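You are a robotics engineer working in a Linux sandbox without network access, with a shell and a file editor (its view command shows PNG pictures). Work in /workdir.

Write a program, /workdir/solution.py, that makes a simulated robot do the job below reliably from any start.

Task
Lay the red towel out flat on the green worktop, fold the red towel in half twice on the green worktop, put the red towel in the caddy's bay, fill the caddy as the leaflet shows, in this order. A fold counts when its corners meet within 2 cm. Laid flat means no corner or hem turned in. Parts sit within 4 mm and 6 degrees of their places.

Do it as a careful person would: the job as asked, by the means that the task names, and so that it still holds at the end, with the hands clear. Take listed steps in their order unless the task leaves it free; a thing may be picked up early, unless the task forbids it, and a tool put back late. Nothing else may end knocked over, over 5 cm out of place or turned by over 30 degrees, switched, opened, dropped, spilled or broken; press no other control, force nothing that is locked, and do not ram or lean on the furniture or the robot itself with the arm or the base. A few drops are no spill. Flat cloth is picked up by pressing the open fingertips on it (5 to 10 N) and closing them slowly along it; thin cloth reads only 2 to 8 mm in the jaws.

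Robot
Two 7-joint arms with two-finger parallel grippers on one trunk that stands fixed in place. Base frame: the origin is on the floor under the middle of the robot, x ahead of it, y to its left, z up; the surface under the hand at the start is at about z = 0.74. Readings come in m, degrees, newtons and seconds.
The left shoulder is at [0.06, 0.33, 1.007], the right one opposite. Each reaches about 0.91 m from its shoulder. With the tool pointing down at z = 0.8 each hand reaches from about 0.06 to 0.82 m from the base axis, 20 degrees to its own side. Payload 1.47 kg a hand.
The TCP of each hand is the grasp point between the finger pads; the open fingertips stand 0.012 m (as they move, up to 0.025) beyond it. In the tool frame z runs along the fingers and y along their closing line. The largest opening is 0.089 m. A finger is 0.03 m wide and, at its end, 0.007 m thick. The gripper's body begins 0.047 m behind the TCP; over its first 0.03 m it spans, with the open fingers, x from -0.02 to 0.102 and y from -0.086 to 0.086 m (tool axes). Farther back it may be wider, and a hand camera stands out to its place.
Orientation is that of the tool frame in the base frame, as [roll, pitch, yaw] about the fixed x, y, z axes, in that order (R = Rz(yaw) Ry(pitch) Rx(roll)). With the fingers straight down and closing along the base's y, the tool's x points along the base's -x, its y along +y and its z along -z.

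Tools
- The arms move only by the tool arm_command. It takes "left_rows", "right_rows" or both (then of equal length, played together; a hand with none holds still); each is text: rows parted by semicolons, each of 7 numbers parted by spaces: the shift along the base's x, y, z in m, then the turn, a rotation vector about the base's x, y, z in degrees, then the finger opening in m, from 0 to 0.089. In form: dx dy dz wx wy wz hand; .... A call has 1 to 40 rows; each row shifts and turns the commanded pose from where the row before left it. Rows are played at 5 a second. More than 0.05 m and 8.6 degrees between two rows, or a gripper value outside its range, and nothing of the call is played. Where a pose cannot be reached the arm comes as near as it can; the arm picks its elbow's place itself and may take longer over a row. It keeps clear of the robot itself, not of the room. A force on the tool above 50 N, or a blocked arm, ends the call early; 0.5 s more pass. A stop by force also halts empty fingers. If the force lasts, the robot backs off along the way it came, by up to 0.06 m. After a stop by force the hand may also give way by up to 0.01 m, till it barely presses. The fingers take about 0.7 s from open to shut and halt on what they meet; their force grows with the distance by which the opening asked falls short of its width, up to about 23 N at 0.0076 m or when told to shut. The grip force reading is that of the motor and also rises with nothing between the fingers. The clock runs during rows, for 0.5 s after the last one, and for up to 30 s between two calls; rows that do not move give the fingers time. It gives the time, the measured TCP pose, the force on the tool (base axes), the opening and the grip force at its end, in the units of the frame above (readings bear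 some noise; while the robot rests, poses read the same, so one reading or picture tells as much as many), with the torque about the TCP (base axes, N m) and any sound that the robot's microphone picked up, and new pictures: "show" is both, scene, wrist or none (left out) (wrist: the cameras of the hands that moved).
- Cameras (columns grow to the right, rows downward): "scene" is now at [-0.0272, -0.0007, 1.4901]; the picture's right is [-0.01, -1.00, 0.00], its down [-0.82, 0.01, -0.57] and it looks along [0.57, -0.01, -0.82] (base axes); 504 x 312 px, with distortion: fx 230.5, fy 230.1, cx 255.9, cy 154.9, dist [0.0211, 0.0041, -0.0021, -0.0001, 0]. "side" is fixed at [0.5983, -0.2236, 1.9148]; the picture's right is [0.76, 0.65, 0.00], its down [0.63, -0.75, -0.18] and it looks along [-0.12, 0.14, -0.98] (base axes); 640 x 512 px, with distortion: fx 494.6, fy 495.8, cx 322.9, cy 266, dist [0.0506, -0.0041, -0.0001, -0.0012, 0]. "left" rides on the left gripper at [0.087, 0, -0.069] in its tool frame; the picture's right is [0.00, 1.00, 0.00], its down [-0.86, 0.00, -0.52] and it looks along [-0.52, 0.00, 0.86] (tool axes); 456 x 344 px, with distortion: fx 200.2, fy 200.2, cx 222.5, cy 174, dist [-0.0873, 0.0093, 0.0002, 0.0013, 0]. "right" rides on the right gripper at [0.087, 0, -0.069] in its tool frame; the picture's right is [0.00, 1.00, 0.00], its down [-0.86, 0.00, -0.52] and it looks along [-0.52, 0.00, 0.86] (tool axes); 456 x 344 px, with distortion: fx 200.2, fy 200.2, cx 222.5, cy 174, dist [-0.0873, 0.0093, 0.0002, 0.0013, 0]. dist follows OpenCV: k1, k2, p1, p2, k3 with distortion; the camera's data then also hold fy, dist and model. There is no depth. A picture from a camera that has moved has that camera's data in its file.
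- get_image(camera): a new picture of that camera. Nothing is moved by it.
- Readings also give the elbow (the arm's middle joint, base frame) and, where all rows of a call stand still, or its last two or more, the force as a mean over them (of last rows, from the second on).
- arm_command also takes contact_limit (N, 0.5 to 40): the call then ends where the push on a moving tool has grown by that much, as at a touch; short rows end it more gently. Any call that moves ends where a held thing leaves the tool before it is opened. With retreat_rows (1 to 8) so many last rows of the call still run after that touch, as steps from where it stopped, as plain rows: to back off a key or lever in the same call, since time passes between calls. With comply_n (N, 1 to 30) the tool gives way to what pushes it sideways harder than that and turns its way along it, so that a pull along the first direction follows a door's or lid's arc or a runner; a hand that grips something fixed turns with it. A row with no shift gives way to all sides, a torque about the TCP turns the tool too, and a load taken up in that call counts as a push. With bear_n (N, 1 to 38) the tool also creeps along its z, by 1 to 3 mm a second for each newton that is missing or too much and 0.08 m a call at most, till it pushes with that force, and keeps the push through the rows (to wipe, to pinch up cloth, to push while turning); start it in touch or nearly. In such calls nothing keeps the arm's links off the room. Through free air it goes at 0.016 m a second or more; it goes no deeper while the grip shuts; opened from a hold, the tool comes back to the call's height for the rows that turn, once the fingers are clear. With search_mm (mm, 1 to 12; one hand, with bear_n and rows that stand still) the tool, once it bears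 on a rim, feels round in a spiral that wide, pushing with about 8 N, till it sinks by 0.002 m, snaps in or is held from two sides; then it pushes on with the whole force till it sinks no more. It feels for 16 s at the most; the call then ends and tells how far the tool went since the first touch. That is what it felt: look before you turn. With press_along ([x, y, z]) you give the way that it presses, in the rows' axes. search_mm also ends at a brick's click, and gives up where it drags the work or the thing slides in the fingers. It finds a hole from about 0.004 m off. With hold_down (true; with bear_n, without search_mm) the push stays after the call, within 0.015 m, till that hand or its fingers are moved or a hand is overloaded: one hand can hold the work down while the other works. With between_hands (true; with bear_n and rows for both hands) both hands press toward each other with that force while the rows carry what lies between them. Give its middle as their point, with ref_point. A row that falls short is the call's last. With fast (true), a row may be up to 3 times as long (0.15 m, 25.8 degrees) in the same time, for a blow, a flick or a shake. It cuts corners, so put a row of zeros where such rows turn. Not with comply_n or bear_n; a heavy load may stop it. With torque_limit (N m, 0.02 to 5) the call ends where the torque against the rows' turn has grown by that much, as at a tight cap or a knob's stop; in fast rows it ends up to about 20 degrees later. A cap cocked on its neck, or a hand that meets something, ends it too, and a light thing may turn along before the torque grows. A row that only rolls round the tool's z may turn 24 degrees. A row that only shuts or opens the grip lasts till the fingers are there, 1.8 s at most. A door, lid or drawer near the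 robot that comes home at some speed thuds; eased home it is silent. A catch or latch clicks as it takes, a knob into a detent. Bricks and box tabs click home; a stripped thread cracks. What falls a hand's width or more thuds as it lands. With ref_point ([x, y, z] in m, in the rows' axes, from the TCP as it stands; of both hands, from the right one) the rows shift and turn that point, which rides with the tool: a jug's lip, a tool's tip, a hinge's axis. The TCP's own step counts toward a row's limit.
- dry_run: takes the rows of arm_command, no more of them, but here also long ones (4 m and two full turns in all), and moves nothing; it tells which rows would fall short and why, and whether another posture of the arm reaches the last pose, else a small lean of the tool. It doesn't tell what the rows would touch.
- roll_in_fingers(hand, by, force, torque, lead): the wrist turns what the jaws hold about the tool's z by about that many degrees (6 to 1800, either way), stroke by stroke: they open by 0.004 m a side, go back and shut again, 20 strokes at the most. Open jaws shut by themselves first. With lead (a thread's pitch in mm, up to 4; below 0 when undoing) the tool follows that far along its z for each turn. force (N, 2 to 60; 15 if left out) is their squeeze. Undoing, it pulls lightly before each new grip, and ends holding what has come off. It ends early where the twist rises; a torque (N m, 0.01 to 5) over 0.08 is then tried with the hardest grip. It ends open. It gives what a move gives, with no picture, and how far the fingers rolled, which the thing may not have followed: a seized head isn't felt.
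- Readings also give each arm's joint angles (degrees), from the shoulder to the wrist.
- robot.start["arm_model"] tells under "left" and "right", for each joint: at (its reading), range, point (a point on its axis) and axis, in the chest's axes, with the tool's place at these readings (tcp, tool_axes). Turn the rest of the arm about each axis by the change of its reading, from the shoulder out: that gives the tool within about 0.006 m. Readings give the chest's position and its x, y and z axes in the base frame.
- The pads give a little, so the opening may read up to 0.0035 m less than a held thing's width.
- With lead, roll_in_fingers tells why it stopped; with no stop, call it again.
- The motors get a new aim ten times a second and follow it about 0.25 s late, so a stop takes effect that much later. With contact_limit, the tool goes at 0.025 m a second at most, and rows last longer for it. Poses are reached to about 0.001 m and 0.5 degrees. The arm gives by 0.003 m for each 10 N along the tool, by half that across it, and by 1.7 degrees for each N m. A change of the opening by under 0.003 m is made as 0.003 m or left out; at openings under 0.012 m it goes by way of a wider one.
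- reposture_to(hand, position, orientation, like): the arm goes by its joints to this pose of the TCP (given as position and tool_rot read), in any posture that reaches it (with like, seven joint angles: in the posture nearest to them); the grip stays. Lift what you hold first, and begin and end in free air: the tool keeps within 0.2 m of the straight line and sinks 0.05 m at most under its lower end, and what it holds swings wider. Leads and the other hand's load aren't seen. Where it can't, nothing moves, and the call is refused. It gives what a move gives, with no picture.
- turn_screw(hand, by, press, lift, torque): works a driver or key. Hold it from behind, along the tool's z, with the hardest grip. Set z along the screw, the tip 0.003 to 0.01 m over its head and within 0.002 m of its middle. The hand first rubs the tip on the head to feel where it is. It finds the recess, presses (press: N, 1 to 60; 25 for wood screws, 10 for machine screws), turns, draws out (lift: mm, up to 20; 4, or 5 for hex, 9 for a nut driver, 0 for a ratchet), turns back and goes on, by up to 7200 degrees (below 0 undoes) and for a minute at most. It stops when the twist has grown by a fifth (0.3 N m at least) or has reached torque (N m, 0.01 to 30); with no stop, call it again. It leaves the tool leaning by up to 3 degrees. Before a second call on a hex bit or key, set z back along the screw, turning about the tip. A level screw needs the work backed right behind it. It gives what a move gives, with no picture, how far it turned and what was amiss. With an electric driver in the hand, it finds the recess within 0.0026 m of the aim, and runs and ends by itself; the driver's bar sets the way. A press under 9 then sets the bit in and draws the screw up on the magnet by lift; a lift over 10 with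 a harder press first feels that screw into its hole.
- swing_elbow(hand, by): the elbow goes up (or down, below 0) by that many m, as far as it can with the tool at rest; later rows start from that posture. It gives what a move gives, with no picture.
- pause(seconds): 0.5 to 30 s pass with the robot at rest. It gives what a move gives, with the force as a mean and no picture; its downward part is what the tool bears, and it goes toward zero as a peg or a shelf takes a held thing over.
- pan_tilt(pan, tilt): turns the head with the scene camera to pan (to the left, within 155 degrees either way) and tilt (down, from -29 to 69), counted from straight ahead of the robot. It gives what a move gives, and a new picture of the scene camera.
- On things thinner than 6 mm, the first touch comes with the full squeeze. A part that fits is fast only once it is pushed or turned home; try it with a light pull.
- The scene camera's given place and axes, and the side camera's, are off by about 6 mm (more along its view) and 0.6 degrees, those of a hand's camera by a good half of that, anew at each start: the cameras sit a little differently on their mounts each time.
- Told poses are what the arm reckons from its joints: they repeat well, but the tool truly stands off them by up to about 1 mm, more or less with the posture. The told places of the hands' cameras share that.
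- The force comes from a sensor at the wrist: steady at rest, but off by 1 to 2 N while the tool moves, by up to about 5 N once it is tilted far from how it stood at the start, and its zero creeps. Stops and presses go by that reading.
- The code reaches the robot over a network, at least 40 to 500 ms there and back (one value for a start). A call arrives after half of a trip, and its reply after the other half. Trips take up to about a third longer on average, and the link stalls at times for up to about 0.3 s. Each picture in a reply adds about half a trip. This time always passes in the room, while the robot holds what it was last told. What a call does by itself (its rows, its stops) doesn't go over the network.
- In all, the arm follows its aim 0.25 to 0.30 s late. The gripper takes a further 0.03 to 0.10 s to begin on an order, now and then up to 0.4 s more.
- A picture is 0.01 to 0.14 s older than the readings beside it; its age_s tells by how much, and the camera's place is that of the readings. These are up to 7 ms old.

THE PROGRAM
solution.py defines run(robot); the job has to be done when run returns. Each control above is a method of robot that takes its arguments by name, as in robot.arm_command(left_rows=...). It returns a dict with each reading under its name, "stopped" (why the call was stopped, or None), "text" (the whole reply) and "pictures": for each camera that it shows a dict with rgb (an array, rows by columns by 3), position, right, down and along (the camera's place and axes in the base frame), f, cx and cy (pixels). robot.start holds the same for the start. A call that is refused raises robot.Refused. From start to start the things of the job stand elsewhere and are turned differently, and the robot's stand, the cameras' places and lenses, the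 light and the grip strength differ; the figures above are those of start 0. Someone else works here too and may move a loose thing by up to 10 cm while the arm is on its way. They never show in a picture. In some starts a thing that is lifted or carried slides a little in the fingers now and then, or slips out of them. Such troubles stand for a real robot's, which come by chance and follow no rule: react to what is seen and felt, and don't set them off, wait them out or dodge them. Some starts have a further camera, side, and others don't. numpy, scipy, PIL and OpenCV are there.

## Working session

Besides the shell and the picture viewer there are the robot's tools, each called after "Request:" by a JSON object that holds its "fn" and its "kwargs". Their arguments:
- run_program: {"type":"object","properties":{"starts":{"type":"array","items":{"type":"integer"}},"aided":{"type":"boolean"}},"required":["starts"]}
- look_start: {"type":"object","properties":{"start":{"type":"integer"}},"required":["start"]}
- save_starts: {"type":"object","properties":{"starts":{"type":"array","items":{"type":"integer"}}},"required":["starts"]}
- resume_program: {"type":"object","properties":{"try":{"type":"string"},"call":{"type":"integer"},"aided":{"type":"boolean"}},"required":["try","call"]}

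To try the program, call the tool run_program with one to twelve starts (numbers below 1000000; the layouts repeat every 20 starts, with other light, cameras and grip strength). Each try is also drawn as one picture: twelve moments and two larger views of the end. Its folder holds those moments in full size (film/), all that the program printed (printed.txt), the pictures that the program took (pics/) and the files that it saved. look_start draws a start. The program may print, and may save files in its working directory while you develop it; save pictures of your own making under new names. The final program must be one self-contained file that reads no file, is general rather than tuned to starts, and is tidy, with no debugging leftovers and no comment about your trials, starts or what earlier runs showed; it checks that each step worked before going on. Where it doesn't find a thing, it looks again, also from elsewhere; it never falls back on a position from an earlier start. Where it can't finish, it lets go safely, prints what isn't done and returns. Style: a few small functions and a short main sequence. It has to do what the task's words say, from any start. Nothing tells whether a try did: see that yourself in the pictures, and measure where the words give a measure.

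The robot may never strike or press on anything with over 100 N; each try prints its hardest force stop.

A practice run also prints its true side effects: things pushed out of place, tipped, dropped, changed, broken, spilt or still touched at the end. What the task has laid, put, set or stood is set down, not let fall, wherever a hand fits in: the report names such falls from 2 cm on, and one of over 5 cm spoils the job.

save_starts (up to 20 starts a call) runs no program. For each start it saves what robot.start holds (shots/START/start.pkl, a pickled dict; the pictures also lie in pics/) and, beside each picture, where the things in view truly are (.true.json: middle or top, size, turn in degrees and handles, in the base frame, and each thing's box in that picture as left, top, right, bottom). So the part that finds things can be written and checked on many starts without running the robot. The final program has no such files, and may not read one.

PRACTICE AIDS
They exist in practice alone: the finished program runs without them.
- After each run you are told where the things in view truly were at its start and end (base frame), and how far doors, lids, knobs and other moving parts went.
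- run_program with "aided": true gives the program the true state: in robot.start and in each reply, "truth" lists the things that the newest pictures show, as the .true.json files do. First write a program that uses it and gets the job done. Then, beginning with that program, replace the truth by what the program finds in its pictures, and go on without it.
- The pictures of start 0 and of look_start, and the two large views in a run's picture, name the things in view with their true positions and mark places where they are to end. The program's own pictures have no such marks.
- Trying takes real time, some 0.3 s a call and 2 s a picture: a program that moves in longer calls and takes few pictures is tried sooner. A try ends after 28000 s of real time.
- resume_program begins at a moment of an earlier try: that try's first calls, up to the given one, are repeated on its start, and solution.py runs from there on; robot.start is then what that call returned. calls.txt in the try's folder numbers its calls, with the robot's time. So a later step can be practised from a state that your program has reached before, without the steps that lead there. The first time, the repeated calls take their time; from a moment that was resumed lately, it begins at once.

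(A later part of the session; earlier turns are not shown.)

View /workdir/runs/081_start427/film.png

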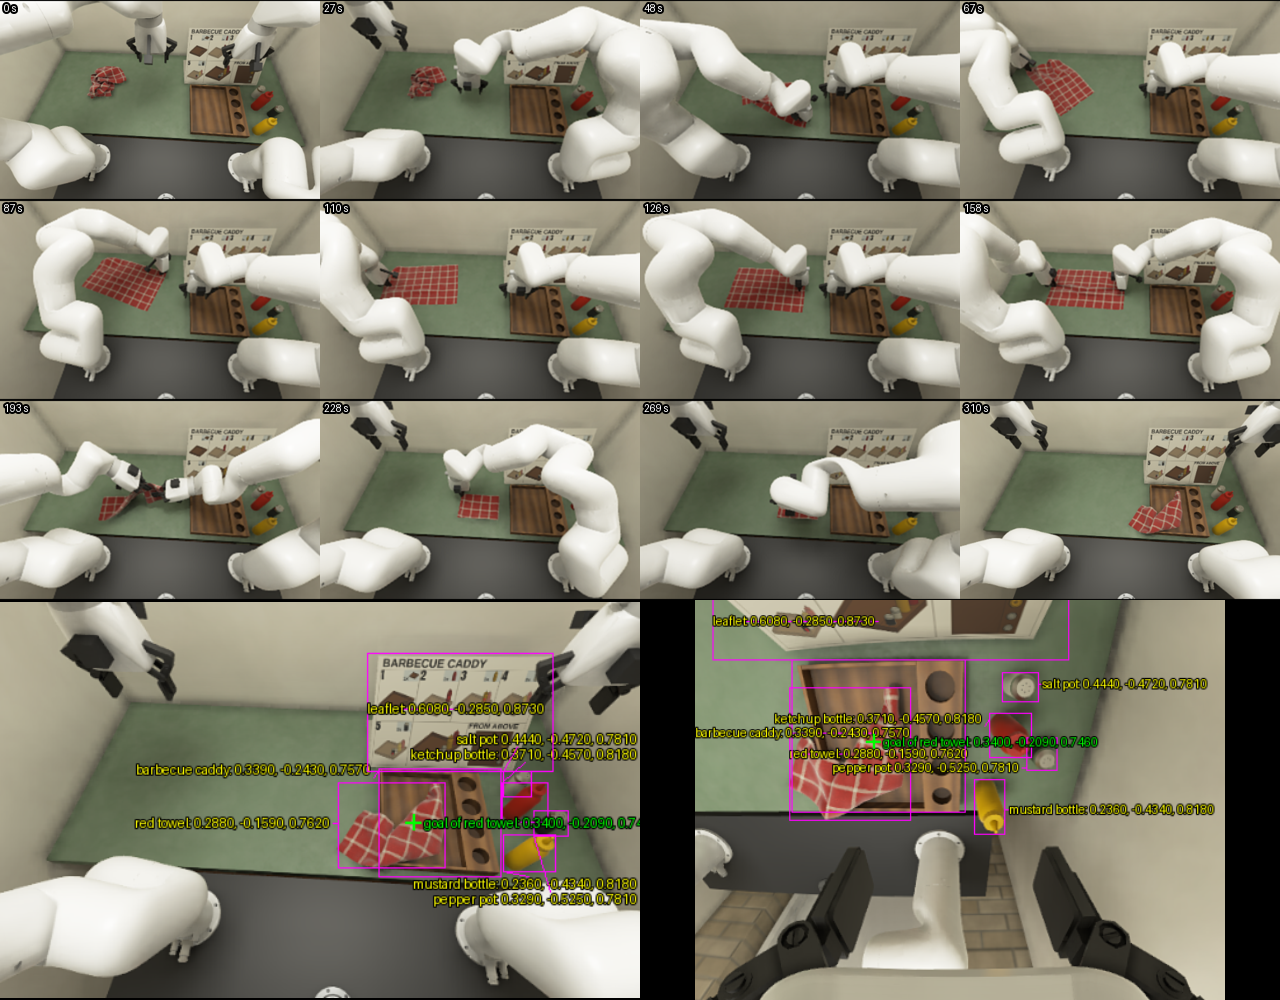

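View /workdir/runs/081_start425/film.png

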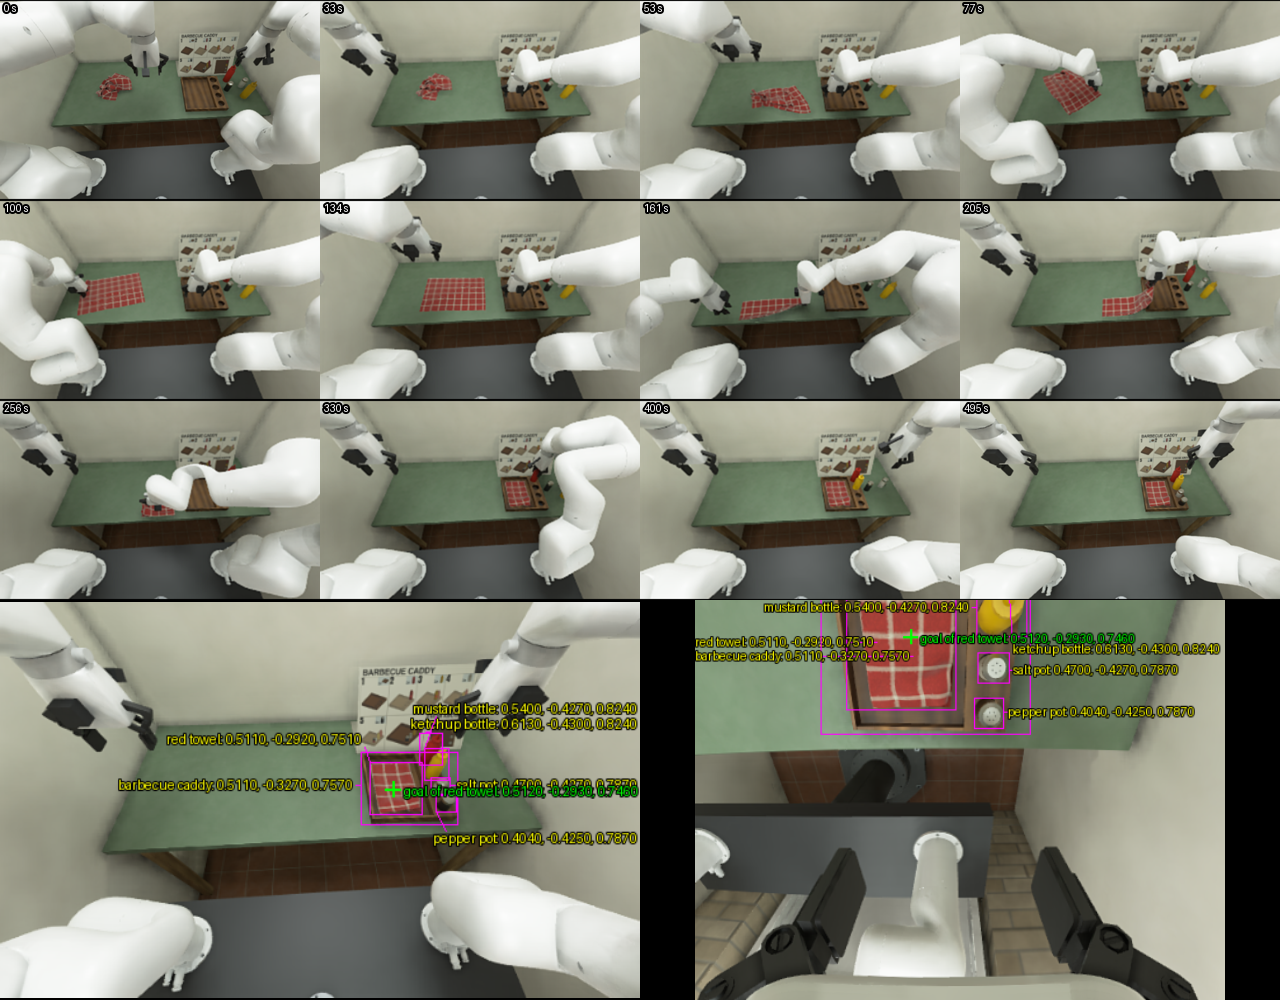

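```bash
cd /workdir; sed -n 255,515p src/g_towel.py; cat src/z_main.py
```

```text
    carry(arms, {hand: [leg[hand] for leg in legs[2:]] for hand in SIDE}, 0.025)
    arms.move({LEFT: [changed(legs[-1][LEFT], (-0.016, 0), opening=0.031)]}, 0.006, 1)
    arms.move({LEFT: [changed(arms.at(LEFT), (-0.01, 0), z=0.92)]}, 0.025)
    SNAP(arms, 'doubled')  #DEV


def hand_over(arms):
    """Let the left hand take the fold beside the right one and raise the strip's end; gives the point that the right one held."""
    corner = np.append(fingertips(arms.at(RIGHT))[:2] + [0.04, 0], TABLE + 0.075)
    carry(arms, {RIGHT: [tipped(corner, -90)]}, 0.02)
    astride = tipped(corner + [0, 0.036, -0.035], 90, 0.07, (0, -45))
    travel(arms, LEFT, backed(astride, 0.09), 0.9)
    arms.move({LEFT: [astride]}, 0.02)
    carry(arms, {LEFT: [changed(astride, opening=0.03), changed(astride, opening=0)]}, rest=2)
    arms.move({RIGHT: [tipped(corner, -90, 0.025)]}, rest=1)
    arms.move({RIGHT: [tipped(corner + [0, -0.05, 0.03], -90, 0.025)]}, 0.025)
    rise = np.array([0.03, 0, 0.137])
    carry(arms, {LEFT: [changed(astride, rise, opening=0)]}, 0.025)
    return corner + rise


def take_end(arms, corner):
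    """Gather both layers of the hanging end in the right hand, stroke them toward their corners and take them over."""
    def jaws(lower, deeper, aside, opening):
        level = tipped(corner + [-aside, 0.012, -0.057], -90, opening, (0, 70))
        return changed(level, attitude(level).apply([lower, 0, deeper]))

    arms.move({RIGHT: [jaws(0.008, -0.09, 0.016, OPEN)]}, rest=2)
    arms.move({RIGHT: [jaws(0.008, 0.022, 0.016, OPEN)]}, 0.02)
    log('take1'); arms.look(RIGHT)  #DEV
    arms.move({RIGHT: [jaws(0.008, 0.022, 0.008, 0.055), jaws(0.008, 0.022, 0, 0.03), jaws(0.008, 0.022, 0, 0.013)]}, rest=2)
    arms.move({RIGHT: [jaws(0.025, 0.003, 0, 0.013)]}, 0.012)
    arms.move({RIGHT: [jaws(0.025, 0.003, 0, 0.013), jaws(0.025, 0.003, 0, 0)]}, 0.012, 2)
    log('pinched', [arms.width(h) for h in SIDE])  #DEV
    if not 0.0013 < arms.width(RIGHT) < 0.006:
        raise Failed("the strip's end was not caught")
    loose = changed(arms.at(LEFT), opening=0.03)
    arms.move({LEFT: [loose]}, rest=1)
    arms.move({LEFT: [backed(loose, 0.09)]}, 0.025)
    arms.look(RIGHT)  #DEV


def draw_strip(arms, scene):
    """Draw the strip straight, up to the caddy; gives the far corner of its free end and its bearing."""
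    park(arms, LEFT)
    x, y, _ = fingertips(arms.at(RIGHT))
    goal = caddy_left(scene) - 0.03
    carry(arms, {RIGHT: [tipped((x, y - 0.03, TABLE + 0.19), -90), tipped((x + 0.025, goal, TABLE + 0.17), 0)]}, 0.025)
    strip = look_at_towel(arms, scene, LEFT, (x + 0.02, goal + 0.29), 0.3)
    park(arms, LEFT)
    return strip.far_left(90)


def on_strip(corner, heading, across, along, z, turn=-90):
    """The pose for the fingertips at a place counted from the far corner of the strip's free end."""
    return tipped(np.append(corner + turned([across, along], heading + 90), TABLE + z), heading + turn)


def fold_over(arms, corner, heading, margins):
    """Turn the held end over onto the free one, again till the stripes show that they meet, and let go."""
    at = partial(on_strip, corner, heading)
    hold, half = np.array([0.052, 0.06]), TOWEL_LENGTH / 2 - 0.005
    for attempt in range(3):
        across, reach = hold[0], half - hold[1]
        back = [at(across, half - 0.75 * reach, 0.55 * reach), at(across, half - 0.2 * reach, 0.95 * reach), at(across, half + 0.04, 0.9 * reach)]
        arc = [at(across, half - ahead * reach, up * reach) for ahead, up in ((0, 1.1), (0.63, 0.8), (0.88, 0.45), (0.95, 0.2))]
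        carry(arms, {RIGHT: (back if attempt else []) + arc + [at(*hold, 0.016)]}, 0.02, 1)
        beyond = overhang(arms.look(RIGHT), corner, heading + 90, margins)
        log('landing', hold * 1000, beyond * 1000)  #DEV
        if (abs(beyond + [0.006, 0.004]) < [0.014, 0.017]).all():
            break
        hold += (beyond + [0.006, 0.004]) * [1, 0.6]
    here, way = arms.at(RIGHT), unit(heading)
    arms.move({RIGHT: [changed(here, 0.008 * way, opening=0.02)]}, rest=2)
    arms.move({RIGHT: [changed(here, 0.045 * way, z=here[2] + up, opening=0.02) for up in (0, 0.03)]}, 0.012)
    SNAP(arms, 'released')  #DEV
    arms.move({RIGHT: [at(0.018, 0.05, 0.045), at(0.018, 0.05, 0.015), at(0.012, 0.012, 0.012)]}, 0.015)
    arms.play({RIGHT: [[0] * 7] * 4}, bear_n=3)
    arms.move({RIGHT: [at(0.012, 0.012, 0.08)]}, 0.025)


def stroke_top(arms, corner, heading):
    """Hold the stack down at its fold and stroke any wave in its top half out toward the corners."""
    at = partial(on_strip, corner, heading)
    travel(arms, RIGHT, at(0.025, 0.2, 0.04, -180), 0.84)
    arms.move({RIGHT: [at(0.025, 0.2, 0.008, -180)]}, 0.015)
    travel(arms, LEFT, at(0.018, 0.03, 0.06), 0.9)
    SNAP(arms, 'before'); arms.look(LEFT)  #DEV
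    arms.play({RIGHT: [[0] * 7] * 4}, bear_n=8, hold_down=True)
    for start, force in ((0.03, 1.5), (0.05, 2.5)):
        arms.move({LEFT: [at(0.018, start, 0.04), at(0.018, start, 0.008)]}, 0.02)
        arms.move({LEFT: [at(0.018, start, 0.008)] * 4 + [at(0.018, 0.005, 0.008)]}, 0.006, bear_n=force)
        arms.move({LEFT: [at(0.018, 0.005, 0.04)]}, 0.02)
        SNAP(arms, 'stroked')  #DEV
    arms.move({RIGHT: [at(0.025, 0.2, 0.07, -180)]}, 0.02)
    park(arms, LEFT)


def fold_twice(arms, scene, flat):
    """Fold the flat towel along its length and then across it; gives the place of the stack."""
    fold_lengthwise(arms, scene, flat)
    take_end(arms, hand_over(arms))
    corner, heading = draw_strip(arms, scene)
    log('corner', corner * 1000, heading, flat.margins() * 1000)  #DEV
    fold_over(arms, corner, heading, flat.margins())
    stroke_top(arms, corner, heading)
    return corner + turned([0.075, 0.1], heading + 90)


# ---------------------------------------------------------------- stowing

def look_at_stack(arms, scene, spot):
    """The outline of the twice folded towel, which is only this small if its layers cover each other."""
    stack = look_at_towel(arms, scene, RIGHT, spot, 0.27)
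    size = np.ptp(stack.frame(0)[1], axis=0)
    log('stack', size * 1000)  #DEV
    if (abs(size - [TOWEL_WIDTH / 2, TOWEL_LENGTH / 2]) > [0.018, 0.012]).any():
        raise Failed("the towel's corners do not meet")
    return stack


def over_bay(scene, ahead, aside, up, lean, turn):
    """The pose for the fingertips over the bay, counted along its length, away from the robot, and to the left of that."""
    way = -45 + wrap(scene.caddy[2] + 135, 180)
    tips = np.append(on_caddy(scene.caddy, BAY) + turned([ahead, aside], way), HOLE_FLOOR + up)
    return in_reach(RIGHT, tipped(tips, way + turn, 0, lean * unit(way)), way)


def take_by_faces(arms, edge):
    """Pass a finger under the end that sticks out over this point, raise it and clamp it; tells whether all layers are caught."""
    def jaws(ahead, up, opening):
        lower = tipped(edge + [ahead, 0, up], 90, opening, (35, 0))
        return changed(lower, attitude(lower).apply([0, opening / 2, 0]))

    arms.unwind(RIGHT, jaws(0, 0.13, 0.05))
    if arms.move({RIGHT: [jaws(-0.045, 0.07, 0.05), jaws(-0.05, 0.03, 0.05)]}, 0.03):
        return False
    arms.move({RIGHT: [jaws(-0.01, -0.024, 0.05)]}, 0.012)
    SNAP(arms, 'under')  #DEV
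    arms.move({RIGHT: [jaws(-0.008, -0.008, 0.04), jaws(-0.003, 0, 0.02), jaws(-0.002, 0.003, 0.013), jaws(0, 0.005, 0)]}, 0.008, 2)
    log('pinched', [arms.width(RIGHT)]); SNAP(arms, 'shut')  #DEV
    if 0.0037 < arms.width(RIGHT) < 0.025:
        return True
    arms.move({RIGHT: [jaws(-0.003, 0, 0.03), jaws(-0.01, -0.02, 0.05), jaws(-0.05, 0.03, 0.05)]}, 0.008)
    return False


def take_at_edge(arms, scene, stack):
    """Turn and slide the stack till its open end sticks out over the worktop's front edge, and take it there."""
    heading, overhang, beside = -90, 0.023, caddy_left(scene) + 0.16
    ends = stack.sides(heading)[0]
    reach = length(ends[1].mean(0) - ends[0].mean(0)) - 0.135
    for attempt in range(8):
        heading, front = stack.frame(heading)[0], front_edge(stack.plan, scene.room)
        press = stack.sides(heading)[0][1].mean(0) - 0.135 * unit(heading)
        goal = np.array([front - overhang + reach, beside])
        log('T edge', round(front, 4), round(heading, 1), press * 1000, goal * 1000, round(reach * 1000)); SNAP(arms, 'edge')  #DEV
        if abs(press[0] - goal[0]) > 0.0035 + 0.0005 * attempt or abs(press[1] - goal[1]) > 0.015 or abs(heading) > 4 + attempt:
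            settling = [pose(press, TOUCH - 0.005, heading + 90, 0.076)] * 6
            drag(arms, settling + [pose(goal, TOUCH - 0.005, 90 - 0.03 * heading, 0.076)], RIGHT)
        elif take_by_faces(arms, np.array([front, press[1] + 0.025, TABLE])):
            return
        else:
            overhang, beside = overhang + 0.003, beside - 0.02
        stack, heading = look_at_towel(arms, scene, RIGHT, goal + [0.02, 0], 0.27, 90), 0
    raise Failed("the folded towel could not be picked up")


def stow_from_edge(arms, scene, stack):
    """Take the stack's open end at the worktop's edge and lay it in the bay, from the far end toward the robot."""
    take_at_edge(arms, scene, stack)
    here = arms.at(RIGHT)
    carry(arms, {RIGHT: [changed(here, (0.03, 0, 0.08)), changed(here, (0.14, 0, 0.26)), over_bay(scene, 0.105, 0.017, 0.26, 35, 90)]}, 0.025, 2)
    SNAP(arms, 'hanging')  #DEV
    path = (0.105, 0.205, 35), (0.035, 0.15, 35), (-0.045, 0.06, 30), (-0.082, 0.009, 25)
    carry(arms, {RIGHT: [over_bay(scene, ahead, 0.017, up, lean, 90) for ahead, up, lean in path]}, 0.015)
    SNAP(arms, 'in bay')  #DEV
    loose = changed(arms.at(RIGHT), opening=0.02)
    arms.move({RIGHT: [loose]}, rest=2)
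    arms.move({RIGHT: [changed(backed(loose, 0.045), -0.009 * unit(loose[3] - 90)), in_reach(RIGHT, changed(loose, z=0.88))]}, 0.012)
    SNAP(arms, 'opened')  #DEV


def raise_end(arms, corner, heading):
    """Raise the pinched end of the stack; if a layer stays behind, lower it again. Tells whether it is up."""
    low = arms.at(RIGHT)
    arms.move({RIGHT: [changed(low, (0, 0, 0.03))]}, 0.015)
    carry(arms, {RIGHT: [in_reach(RIGHT, changed(low, (0, 0, 0.1)), heading)]}, 0.02, 2)
    plan = Plan(arms.look(RIGHT), corner - 0.2, corner + 0.2, step=0.002)
    under = (abs(turned(plan.xy - corner, -heading - 90) - [0.055, 0.0]) < [0.045, 0.02]).all(-1)
    log('left behind', np.mean(plan.red[under] > 0.45).round(2))  #DEV
    SNAP(arms, 'raised')  #DEV
    if np.mean(plan.red[under] > 0.45) < 0.33:
        return True
    arms.move({RIGHT: [changed(low, (*0.04 * unit(heading), 0.003))]}, 0.015)
    return False


def pinch_stack(arms, scene, stack):
    """Pinch up the stack's end against a finger that stands by its corners, so that these are clamped too, and raise it."""
    for inset in (0.005, 0.008, 0.003, 0.005):
        corner, heading = stack.far_left(stack.frame(90)[0])
        grip = pose(corner + turned([inset + 0.038, 0.024], heading + 90), TOUCH + 0.002, heading, 0.076)
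        travel(arms, RIGHT, changed(grip, z=0.83), 0.86)
        if length(stack.drift(arms.look(RIGHT), grip[:2])) < 0.008:
            pinch(arms, {RIGHT: grip}, 18, one_sided=True)
            log('pinched', [arms.width(RIGHT)]); SNAP(arms, 'shut')  #DEV
            if 0.0048 < arms.width(RIGHT) < 0.018 and raise_end(arms, corner, heading):
                return
            smooth_out(arms, [RIGHT], 0.076, 4, one_sided=True)
        stack = look_at_stack(arms, scene, stack.middle)
    raise Failed("the folded towel could not be picked up")


def stow_by_pinch(arms, scene, stack):
    """Pinch up the stack's open end, lay it in the bay from the near end on, and wipe the ridge flat."""
    pinch_stack(arms, scene, stack)
    here = arms.at(RIGHT)
    carry(arms, {RIGHT: [in_reach(RIGHT, changed(here, z=1.0, lean=20 * unit(here[3])), here[3]), over_bay(scene, -0.09, -0.02, 0.26, 30, 0)]}, 0.03, 2)
    SNAP(arms, 'hanging')  #DEV
    path = (-0.09, -0.02, 0.18, 30), (0, -0.025, 0.09, 25), (0.06, -0.06, 0.04, 20), (0.08, -0.058, 0.012, 8), (0.08, -0.048, 0.007, 8)
    carry(arms, {RIGHT: [over_bay(scene, *leg, 0) for leg in path]}, 0.015)
    SNAP(arms, 'in bay')  #DEV
    smooth_out(arms, [RIGHT], 0.068, 4, one_sided=True)


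def towel_in_bay(arms, scene):
    """The points of the red patch that lies most in the bay, if there is one, and which of them are in the bay."""
    middle = on_caddy(scene.caddy, BAY)
    plan = Plan(look_from(arms, RIGHT, middle + [0.02, 0], 0.34), middle - 0.25, middle + 0.25, RIM - 0.015, 0.002)
    in_bay = (abs(turned(plan.xy - middle, -scene.caddy[2])) < BAY_HALF + 0.006).all(-1)
    patches = blobs(ndimage.binary_closing(ndimage.binary_opening(plan.red > 0.7), iterations=4), 500)
    patch = max((p for p in patches if (p & in_bay).sum() > 300), key=lambda p: (p & in_bay).sum(), default=in_bay & False)
    log('bay', patch.sum(), (patch & ~in_bay).sum())  #DEV
    return plan.xy[patch], in_bay[patch]


def stow(arms, scene, spot):
    """Put the folded towel that lies round a spot in the caddy's bay."""
    scene = scene._replace(caddy=locate_caddy(arms, scene.room))
    room_at_edge = scene.room.front - STAND_FRONT > 0.04
    (stow_from_edge if room_at_edge else stow_by_pinch)(arms, scene, look_at_stack(arms, scene, spot))
    _, inside = towel_in_bay(arms, scene)
    log('stowed')  #DEV
    if inside.sum() < 3000 or (~inside).sum() > 100:
        raise Failed("the towel did not come to lie in the bay")


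def put_towel_away(arms, scene):
    """Lay the towel flat and fold it twice, from the beginning again if a step does not work out, and stow it."""
    for _ in range(3):
        flat = lay_flat(arms, scene)
        try:
            spot = fold_twice(arms, scene, flat)
        except Failed as failure:
            print(f"Starting over with the towel, since {failure}.")
            log('FAILED', failure); SNAP(arms, 'failed')  #DEV
            let_everything_go(arms, scene)
        else:
            return stow(arms, scene, spot)
    raise Failed("the towel could not be folded")


# ---------------------------------------------------------------- the job

def run(robot):
    arms, scene = Arms(robot), None
    to_do = ["lay the towel flat, fold it twice and put it in the bay"] + [f"put the {item.name} in its hole" for item in LEAFLET_ORDER]
    try:
        scene = get_ready(arms)
        put_towel_away(arms, scene)
        to_do.pop(0)
        for index in range(len(LEAFLET_ORDER)):
            fill_hole(arms, scene.room, index)
            to_do.pop(0)
        park(arms, RIGHT)
        print("The job is done.")
    except Failed as failure:
        print(f"Stopped, since {failure}. Not done: {'; '.join(to_do) or 'take the hand away'}.")
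        if scene:
            with suppress(Failed):
                let_everything_go(arms, scene)
```

```bash
cd /workdir; tail -n 32 runs/081_start427/calls.txt | cut -c1-330; ls runs/081_start427/pics | grep png | tail -20; ls runs/081_start427/film; cat dev/mm.py
```

```text
91 236.6 s arm_command
92 240.8 s arm_command
93 242.4 s arm_command
94 244.8 s arm_command
95 247.5 s arm_command
96 248.7 s arm_command
97 250.5 s arm_command
98 253.7 s arm_command
99 255.0 s arm_command
100 256.6 s arm_command
101 260.2 s arm_command
102 265.0 s arm_command
103 265.3 s get_image
104 269.2 s arm_command
105 269.5 s get_image
106 274.3 s arm_command
107 274.5 s get_image
108 275.9 s arm_command
109 279.9 s arm_command
110 281.3 s arm_command
111 283.5 s arm_command
112 283.8 s get_image
113 289.2 s arm_command
114 295.0 s arm_command
115 298.2 s arm_command
116 299.6 s arm_command
117 302.0 s arm_command
118 302.3 s get_image
119 303.8 s swing_elbow
120 305.4 s arm_command
121 306.9 s arm_command
122 309.6 s arm_command
007_right.png
010_left.png
014_right.png
019_left.png
028_left.png
030_left.png
040_left.png
050_left.png
052_left.png
062_left.png
069_left.png
074_left.png
075_right.png
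105_left.png
109_right.png
131_right.png
134_right.png
136_right.png
142_right.png
149_right.png
00_0s.png
01_27s.png
02_48s.png
03_67s.png
04_87s.png
05_110s.png
06_126s.png
07_158s.png
08_193s.png
09_228s.png
10_269s.png
11_310s.png
# mm.py run start cols calls : hand pictures (pNNN) and scene snaps (hNNN) in one sheet
import sys,os,pickle,cv2,numpy as np
ims=[]; cols=int(sys.argv[1])
for spec in sys.argv[2:]:
    run,ss,cs=spec.split(':')
    for s in ss.split(','):
      for c in cs.split(','):
        d=f'runs/{int(run):03d}_start{s}/'; c=int(c)
        if os.path.exists(d+f'p{c:03d}.pkl'): im=pickle.load(open(d+f'p{c:03d}.pkl','rb'))['pic']['rgb'][30:300,60:400,::-1].copy()
        elif os.path.exists(d+f'h{c:03d}.png'): im=cv2.resize(cv2.imread(d+f'h{c:03d}.png')[50:265,120:390],(340,270),interpolation=cv2.INTER_CUBIC)
        else: im=np.zeros((270,340,3),np.uint8)
        cv2.putText(im,f'{s}:{c}',(3,14),0,0.5,(0,255,255),1); ims.append(im)
while len(ims)%cols: ims.append(ims[0]*0)
cv2.imwrite('view/a.png',np.vstack([np.hstack(ims[i:i+cols]) for i in range(0,len(ims),cols)]))
```

```bash
cd /workdir; python3 - <<'EOF'
import cv2,numpy as np,glob
d='runs/081_start427/pics/'
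fs=sorted(glob.glob(d+'*.png'))[-6:]
ims=[]
for f in fs:
    im=cv2.imread(f); im=cv2.resize(im,(570,430),interpolation=cv2.INTER_CUBIC); cv2.putText(im,f[-13:],(3,14),0,0.5,(0,255,255),1); ims.append(im)
cv2.imwrite('view/f427.png',np.vstack([np.hstack(ims[:3]),np.hstack(ims[3:])]))
d='runs/081_start425/pics/'
fs=sorted(glob.glob(d+'*.png')); print([f[-13:] for f in fs])
EOF
sed -n 1,254p src/g_towel.py
```

```text
['/000_left.png', '000_right.png', '000_scene.png', '/000_side.png', '/005_left.png', '006_right.png', '/009_left.png', '013_right.png', '/018_left.png', '/027_left.png', '/037_left.png', '/046_left.png', '/048_left.png', '/057_left.png', '/064_left.png', '/072_left.png', '/077_left.png', '078_right.png', '/107_left.png', '111_right.png', '133_right.png', '136_right.png', '142_right.png', '154_right.png', '156_right.png', '158_right.png', '162_right.png', '164_right.png', '175_right.png', '178_right.png', '182_right.png', '186_right.png', '192_right.png', '203_right.png', '206_right.png', '208_right.png', '212_right.png', '218_right.png', '230_right.png', '233_right.png', '236_right.png', '240_right.png', '246_right.png', '260_right.png']


# ---------------------------------------------------------------- pinching cloth

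TOUCH = TABLE + 0.029
RIDGE = 0.043


def work_corner(scene):
    """The near right corner of the place where the towel is worked on."""
    return np.array([max(scene.room.front + 0.03, 0.27), free_from(scene) + 0.035])


def stand_aside(arms, scene):
    """Take the right hand, low down, out from under the left arm and out of its view."""
    travel(arms, RIGHT, pose((max(scene.room.front + 0.1, 0.35), free_from(scene) - 0.12), 0.87, 0, OPEN), 0.87)


def slide_fingers(arms, hands, openings, force, one_sided):
    """Go through openings with the fingertips pressed on the cloth; one-sided, the right finger stays where it is."""
    rows = {}
    for hand in hands:
        sway, drift = attitude(arms.at(hand)).apply([[0.0006, 0, 0], [0, -0.5 * one_sided, 0]])
        rows[hand] = [[*(drift * change + sway * (-1) ** n), 0, 0, 0, opening]
                      for n, (opening, change) in enumerate(zip(openings, np.diff([openings[0]] + openings)))]
    arms.play(rows, bear_n=force)


def pinch(arms, grips, force=7, one_sided=False):
    """Set the open fingertips on the cloth and close them along it."""
    arms.move({hand: [changed(grip, (0, 0, 0.025)), grip] for hand, grip in grips.items()})
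    wide = next(iter(grips.values()))[6]
    slide_fingers(arms, grips, [wide, *np.arange(wide, 0.0125, -0.007), 0, 0], force, one_sided)


def smooth_out(arms, hands, wide, force=3.5, one_sided=False):
    """Open the fingers on the cloth so that they wipe the pinched ridge flat, and lift them off."""
    slide_fingers(arms, hands, [0, 0, 0, 0.013, *np.linspace(0.02, wide, int(wide / 0.009) + 1)], force, one_sided)
    SNAP(arms, 'opened')  #DEV
    arms.move({hand: [changed(arms.at(hand), (0, 0, 0.06))] for hand in hands}, step=0.03)


def stroke(arms, scene, points, headings):
    """The poses that take the left hand's shut fingertips through these points and turn them so, with the hand best placed."""
    def cost(poses):
        if not all(wrist_allows(LEFT, p) and reachable(LEFT, p) for p in poses):
            return np.inf
        tight = max(0.03 - min(clearance(scene, p) for p in poses), 0)
        return 50 * tight + abs(poses[0][3] - arms.at(LEFT)[3]) / 300 + max(abs(p[3] - azimuth(LEFT, p)) for p in poses) / 200

    choices = [[over_tips(in_reach(LEFT, pose(xy, TOUCH + 0.005, heading + turn, 0))) for xy, heading in zip(points, headings)]
               for turn in range(-360, 361, 90)]
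    return min(choices, key=cost)


def drag(arms, poses, hand=LEFT):
    """Press the fingertips on the cloth at the first pose and draw it along through the others."""
    travel(arms, hand, changed(poses[0], z=0.81), 0.85)
    arms.move({hand: poses[:1]}, 0.02)
    arms.move({hand: poses[:1] * 3 + poses}, 0.018, bear_n=5)
    arms.move({hand: [changed(arms.at(hand), (0, 0, 0.06))]}, 0.03)


def has_cloth(arms, hand):
    return arms.opening[hand] == 0 and arms.width(hand) > 0.0013


def over_tips(p):
    """The pose moved so that its shut fingertips come where its TCP was."""
    return changed(p, -0.02 * attitude(p).apply(UP)[:2])


def holding(hand, xy, z, heading, lean=0):
    """The pose whose shut fingertips are over this place, leant so far to the left of the heading."""
    return over_tips(in_reach(hand, pose(xy, z, heading, 0, lean * unit(heading + 90)), heading if z < TOUCH + 0.01 else None))


def carry(arms, paths, step=0.035, rest=0):
    if arms.move(paths, step, rest) or not all(has_cloth(arms, hand) for hand in paths):
        raise Failed("the towel slipped")


def look_at_towel(arms, scene, hand, spot, height, heading=0):
    """The towel's outline, from over this spot or else from higher up over the whole free worktop."""
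    for xy, up in ((spot, height), (work_corner(scene) + [0.15, 0.25], 0.55), (work_corner(scene) + [0.15, -0.1], 0.55)):
        try:
            return Cloth(look_from(arms, hand, xy, up, heading), scene)
        except Failed as failure:
            missing = failure
    raise missing


def survey_towel(arms, scene):
    """The towel's outline; if the first view cuts it off, from higher up and over that side."""
    spot = work_corner(scene) + [0.18, 0.27]
    cloth = look_at_towel(arms, scene, LEFT, spot, 0.5)
    if cloth.visible.all():
        return cloth
    return look_at_towel(arms, scene, LEFT, spot + 0.07 * unit(bearing(cloth.edge[~cloth.visible].mean(0) - spot)), 0.56)


def let_everything_go(arms, scene):
    """Lower whatever the hands still hold onto the free worktop, open them and take them away."""
    aloft = [hand for hand in SIDE if has_cloth(arms, hand) and arms.at(hand)[2] > TOUCH + 0.03]
    if aloft:
        middle = np.mean([arms.at(hand)[:2] for hand in aloft], axis=0)
        corner = work_corner(scene)
        shift = np.array([corner[0] + 0.15, max(middle[1], corner[1] + 0.06)]) - middle
        over = {hand: changed(arms.at(hand), shift, z=max(arms.at(hand)[2], 0.95)) for hand in aloft}
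        arms.move({hand: [changed(arms.at(hand), z=p[2]), holding(hand, p, p[2], p[3])] for hand, p in over.items()}, 0.03)
        arms.move({hand: [holding(hand, p, TOUCH + 0.005, p[3])] for hand, p in over.items()}, 0.02, contact_limit=4)
    arms.move({hand: [changed(arms.at(hand), opening=0.07)] for hand in SIDE}, rest=2)
    for hand in sorted(SIDE, key=lambda hand: -arms.at(hand)[2]):
        park(arms, hand)


# ---------------------------------------------------------------- laying the towel flat

def flaw(tip):
    """How unlike a flat corner of the towel a tip of the outline is."""
    return abs(tip.angle - 92) / 50 + 100 * tip.bent + 30 * tip.blunt + 2 * max(tip.askew - 0.38, 0)


def tug(arms, scene, cloth, goal, inward):
    """Draw the towel to a goal by the tip that points most that way; the worktop's friction rolls its folds out."""
    rim = [Tip(xy, bearing(cloth.middle - xy), 180, 0.02, 0.01, 1) for xy in cloth.edge[cloth.visible][::30]]
    for tip in sorted(cloth.tips() + rim, key=lambda tip: flaw(tip) + abs(wrap(bearing(cloth.middle - tip.xy) - inward)) / 30):
        start = tip.xy + 0.03 * unit(tip.inward)
        turn = np.clip(wrap(inward + wrap(bearing(tip.xy - goal) - inward) / 3 - tip.inward), -80, 80)
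        poses = stroke(arms, scene, [start, goal], [tip.inward, tip.inward + turn])
        if start[0] > scene.room.front + 0.015 and length(poses[0][4:6]) < 35 and clearance(scene, poses[0]) > 0.005:
            log('draw', round(flaw(tip), 2), tip)  #DEV
            return drag(arms, poses)
    raise Failed("the towel lies out of reach")


def pull_end(arms, scene, cloth, end, goal):
    """Draw the open towel to a goal by the middle of its right (0) or left (1) end; gives its new outline."""
    heading = cloth.lengthwise()
    start = cloth.sides(heading)[0][end].mean(0) + (0.03, -0.03)[end] * unit(heading)
    drag(arms, stroke(arms, scene, [start, goal], [heading, 90]))
    return survey_towel(arms, scene)


def bring_in(arms, scene, cloth):
    """Draw the open towel to where it lies along the worktop and both hands reach it; gives its new outline."""
    goal = work_corner(scene) + [TOWEL_WIDTH / 2 + 0.035, 0.03]
    for _ in range(3):
        if abs(cloth.lengthwise() - 90) > 25 or cloth.middle[1] < goal[1] + 0.25:
            cloth = pull_end(arms, scene, cloth, 1, np.array([goal[0], min(goal[1] + 0.54, scene.room.left - 0.1)]))
        cloth = pull_end(arms, scene, cloth, 0, goal)
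        if abs(cloth.lengthwise() - 90) < 8 and cloth.edge[:, 0].min() > scene.room.front + 0.012:
            break
    return cloth


def scrape(arms, scene, cloth, place):
    """Draw the towel round till a place on its hem hangs over the worktop's front edge, which opens it, and back."""
    radius, start = max(length(place - cloth.middle) - 0.11, 0.05), bearing(place - cloth.middle) % 360
    hub = np.array([scene.room.front + 0.025 + radius, free_from(scene) + 0.27])
    turns = np.linspace(start, 180, 6)
    points = [middle + radius * unit(turn) for middle, turn in zip(np.linspace(cloth.middle, hub, 6), turns)]
    log('scrape', place, start)  #DEV
    drag(arms, stroke(arms, scene, points + [points[-1] + [0.16, 0]], [*turns, 180]))


def square_up(arms, scene, cloth):
    """Pull a little at the flat towel's corners till it has just the slight skew that folding takes out; gives its new outline."""
    for end in (1, -1, 1, -1):
        skew = cloth.skew() - 0.004
        log('skew', round(skew * 1000 + 4, 1))  #DEV
        if abs(skew) < 0.0045:
            break
        outward = end * turned([TOWEL_LENGTH, np.copysign(TOWEL_WIDTH, skew)], cloth.lengthwise())
        start = cloth.middle + 0.43 * outward
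        drag(arms, stroke(arms, scene, [start, start + (abs(skew) + 0.005) * outward / length(outward)], [bearing(outward)] * 2))
        cloth = survey_towel(arms, scene)
    return cloth


def lay_flat(arms, scene):
    """Tug the towel toward each corner of the free worktop in turn, and open its hems, till it lies flat; gives its outline."""
    room = scene.room
    near, far = max(room.front + 0.07, 0.27), min(room.front + 0.4, 0.71)
    right = free_from(scene) + 0.04
    left = min(room.left - 0.1, right + 0.62)
    goals = [((near, right), 55), ((far, left), -125), ((far, right + 0.02), 125), ((near, left), -55)]
    stand_aside(arms, scene)
    cloth, allowed = survey_towel(arms, scene), 0.0075
    for goal, inward in goals * 8:
        if cloth.is_open():
            cloth = bring_in(arms, scene, cloth)
            log('laid')  #DEV
        if not cloth.is_open():
            tug(arms, scene, cloth, np.array(goal), inward)
        elif (place := cloth.turned_in(allowed)) is None:
            return square_up(arms, scene, cloth)
        else:
            scrape(arms, scene, cloth, place)
            allowed = min(allowed + 0.0015, 0.0105)
        cloth = survey_towel(arms, scene)
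    raise Failed("the towel did not come to lie flat")


# ---------------------------------------------------------------- folding

def fingertips(p):
    return p[:3] + 0.025 * attitude(p).apply(UP)


def tipped(point, heading, opening=0, lean=(0, 0)):
    """The pose whose fingertips are at this point."""
    p = pose(point, point[2], heading, opening, lean)
    return changed(p, p[:3] - fingertips(p))


def backed(p, by):
    return changed(p, -by * attitude(p).apply(UP))


def on_line(middle, z, heading, span):
    """The poses of both hands on the ends of a line, cameras facing apart."""
    ends = {hand: middle + side * unit(heading) * span / 2 for hand, side in SIDE.items()}
    return {hand: holding(hand, end, z, turnable(hand, end, heading + 90 - SIDE[hand] * 90)) for hand, end in ends.items()}


def pinch_ridge(arms, cloth, grips):
    """Pinch the cloth with both hands at these poses, set right by a close look."""
    for hand, z in ((LEFT, 0.92), (RIGHT, 0.83)):
        travel(arms, hand, changed(grips[hand], z=z), 0.86)
    arms.move({hand: [changed(grip, z=0.83)] for hand, grip in grips.items()})
    grips = {hand: changed(grip, cloth.drift(arms.look(hand), grip[:2]), opening=RIDGE) for hand, grip in grips.items()}
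    if np.isnan(list(grips.values())).any():
        raise Failed("the towel has been moved")
    log('aim', [np.round(g[:2]*1000,1).tolist() for g in grips.values()])  #DEV
    for aside, thickest in ((0, 0.0052), (0.003, 0.0052), (-0.003, 0.014)):
        pinch(arms, {hand: changed(grip, aside * unit(grip[3] + 90)) for hand, grip in grips.items()})
        log('pinched', [arms.width(h) for h in grips]); [arms.look(h) for h in grips]  #DEV
        grips = {hand: grip for hand, grip in grips.items() if not 0.0013 < arms.width(hand) < thickest}
        if not grips:
            return
        smooth_out(arms, grips, RIDGE)
    raise Failed("the fold line could not be pinched")


def fold_lengthwise(arms, scene, flat):
    """Lift the towel by its long middle line, so that the halves hang together, and draw them out as a strip."""
    ends = flat.halving_line(90, 0.016)
    span, heading = length(ends[1] - ends[0]), bearing(ends[1] - ends[0])
    pinch_ridge(arms, flat, on_line(ends.mean(0), TOUCH + 0.002, heading, span))
    hang_at, half = work_corner(scene) + [0.235, TOWEL_LENGTH / 2], TOWEL_WIDTH / 2
    path = (0, half + 0.006), (0.005, half - 0.023), (0.1, half - 0.055), (half + 0.045, 0.021), (half + 0.08, 0.003)
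    legs = [on_line(ends.mean(0), 0.83, heading, span)] + [on_line(hang_at - [back, 0], TOUCH + up, 90, span) for back, up in path]
    carry(arms, {hand: [leg[hand] for leg in legs[:2]] for hand in SIDE}, 0.03, 3)
```

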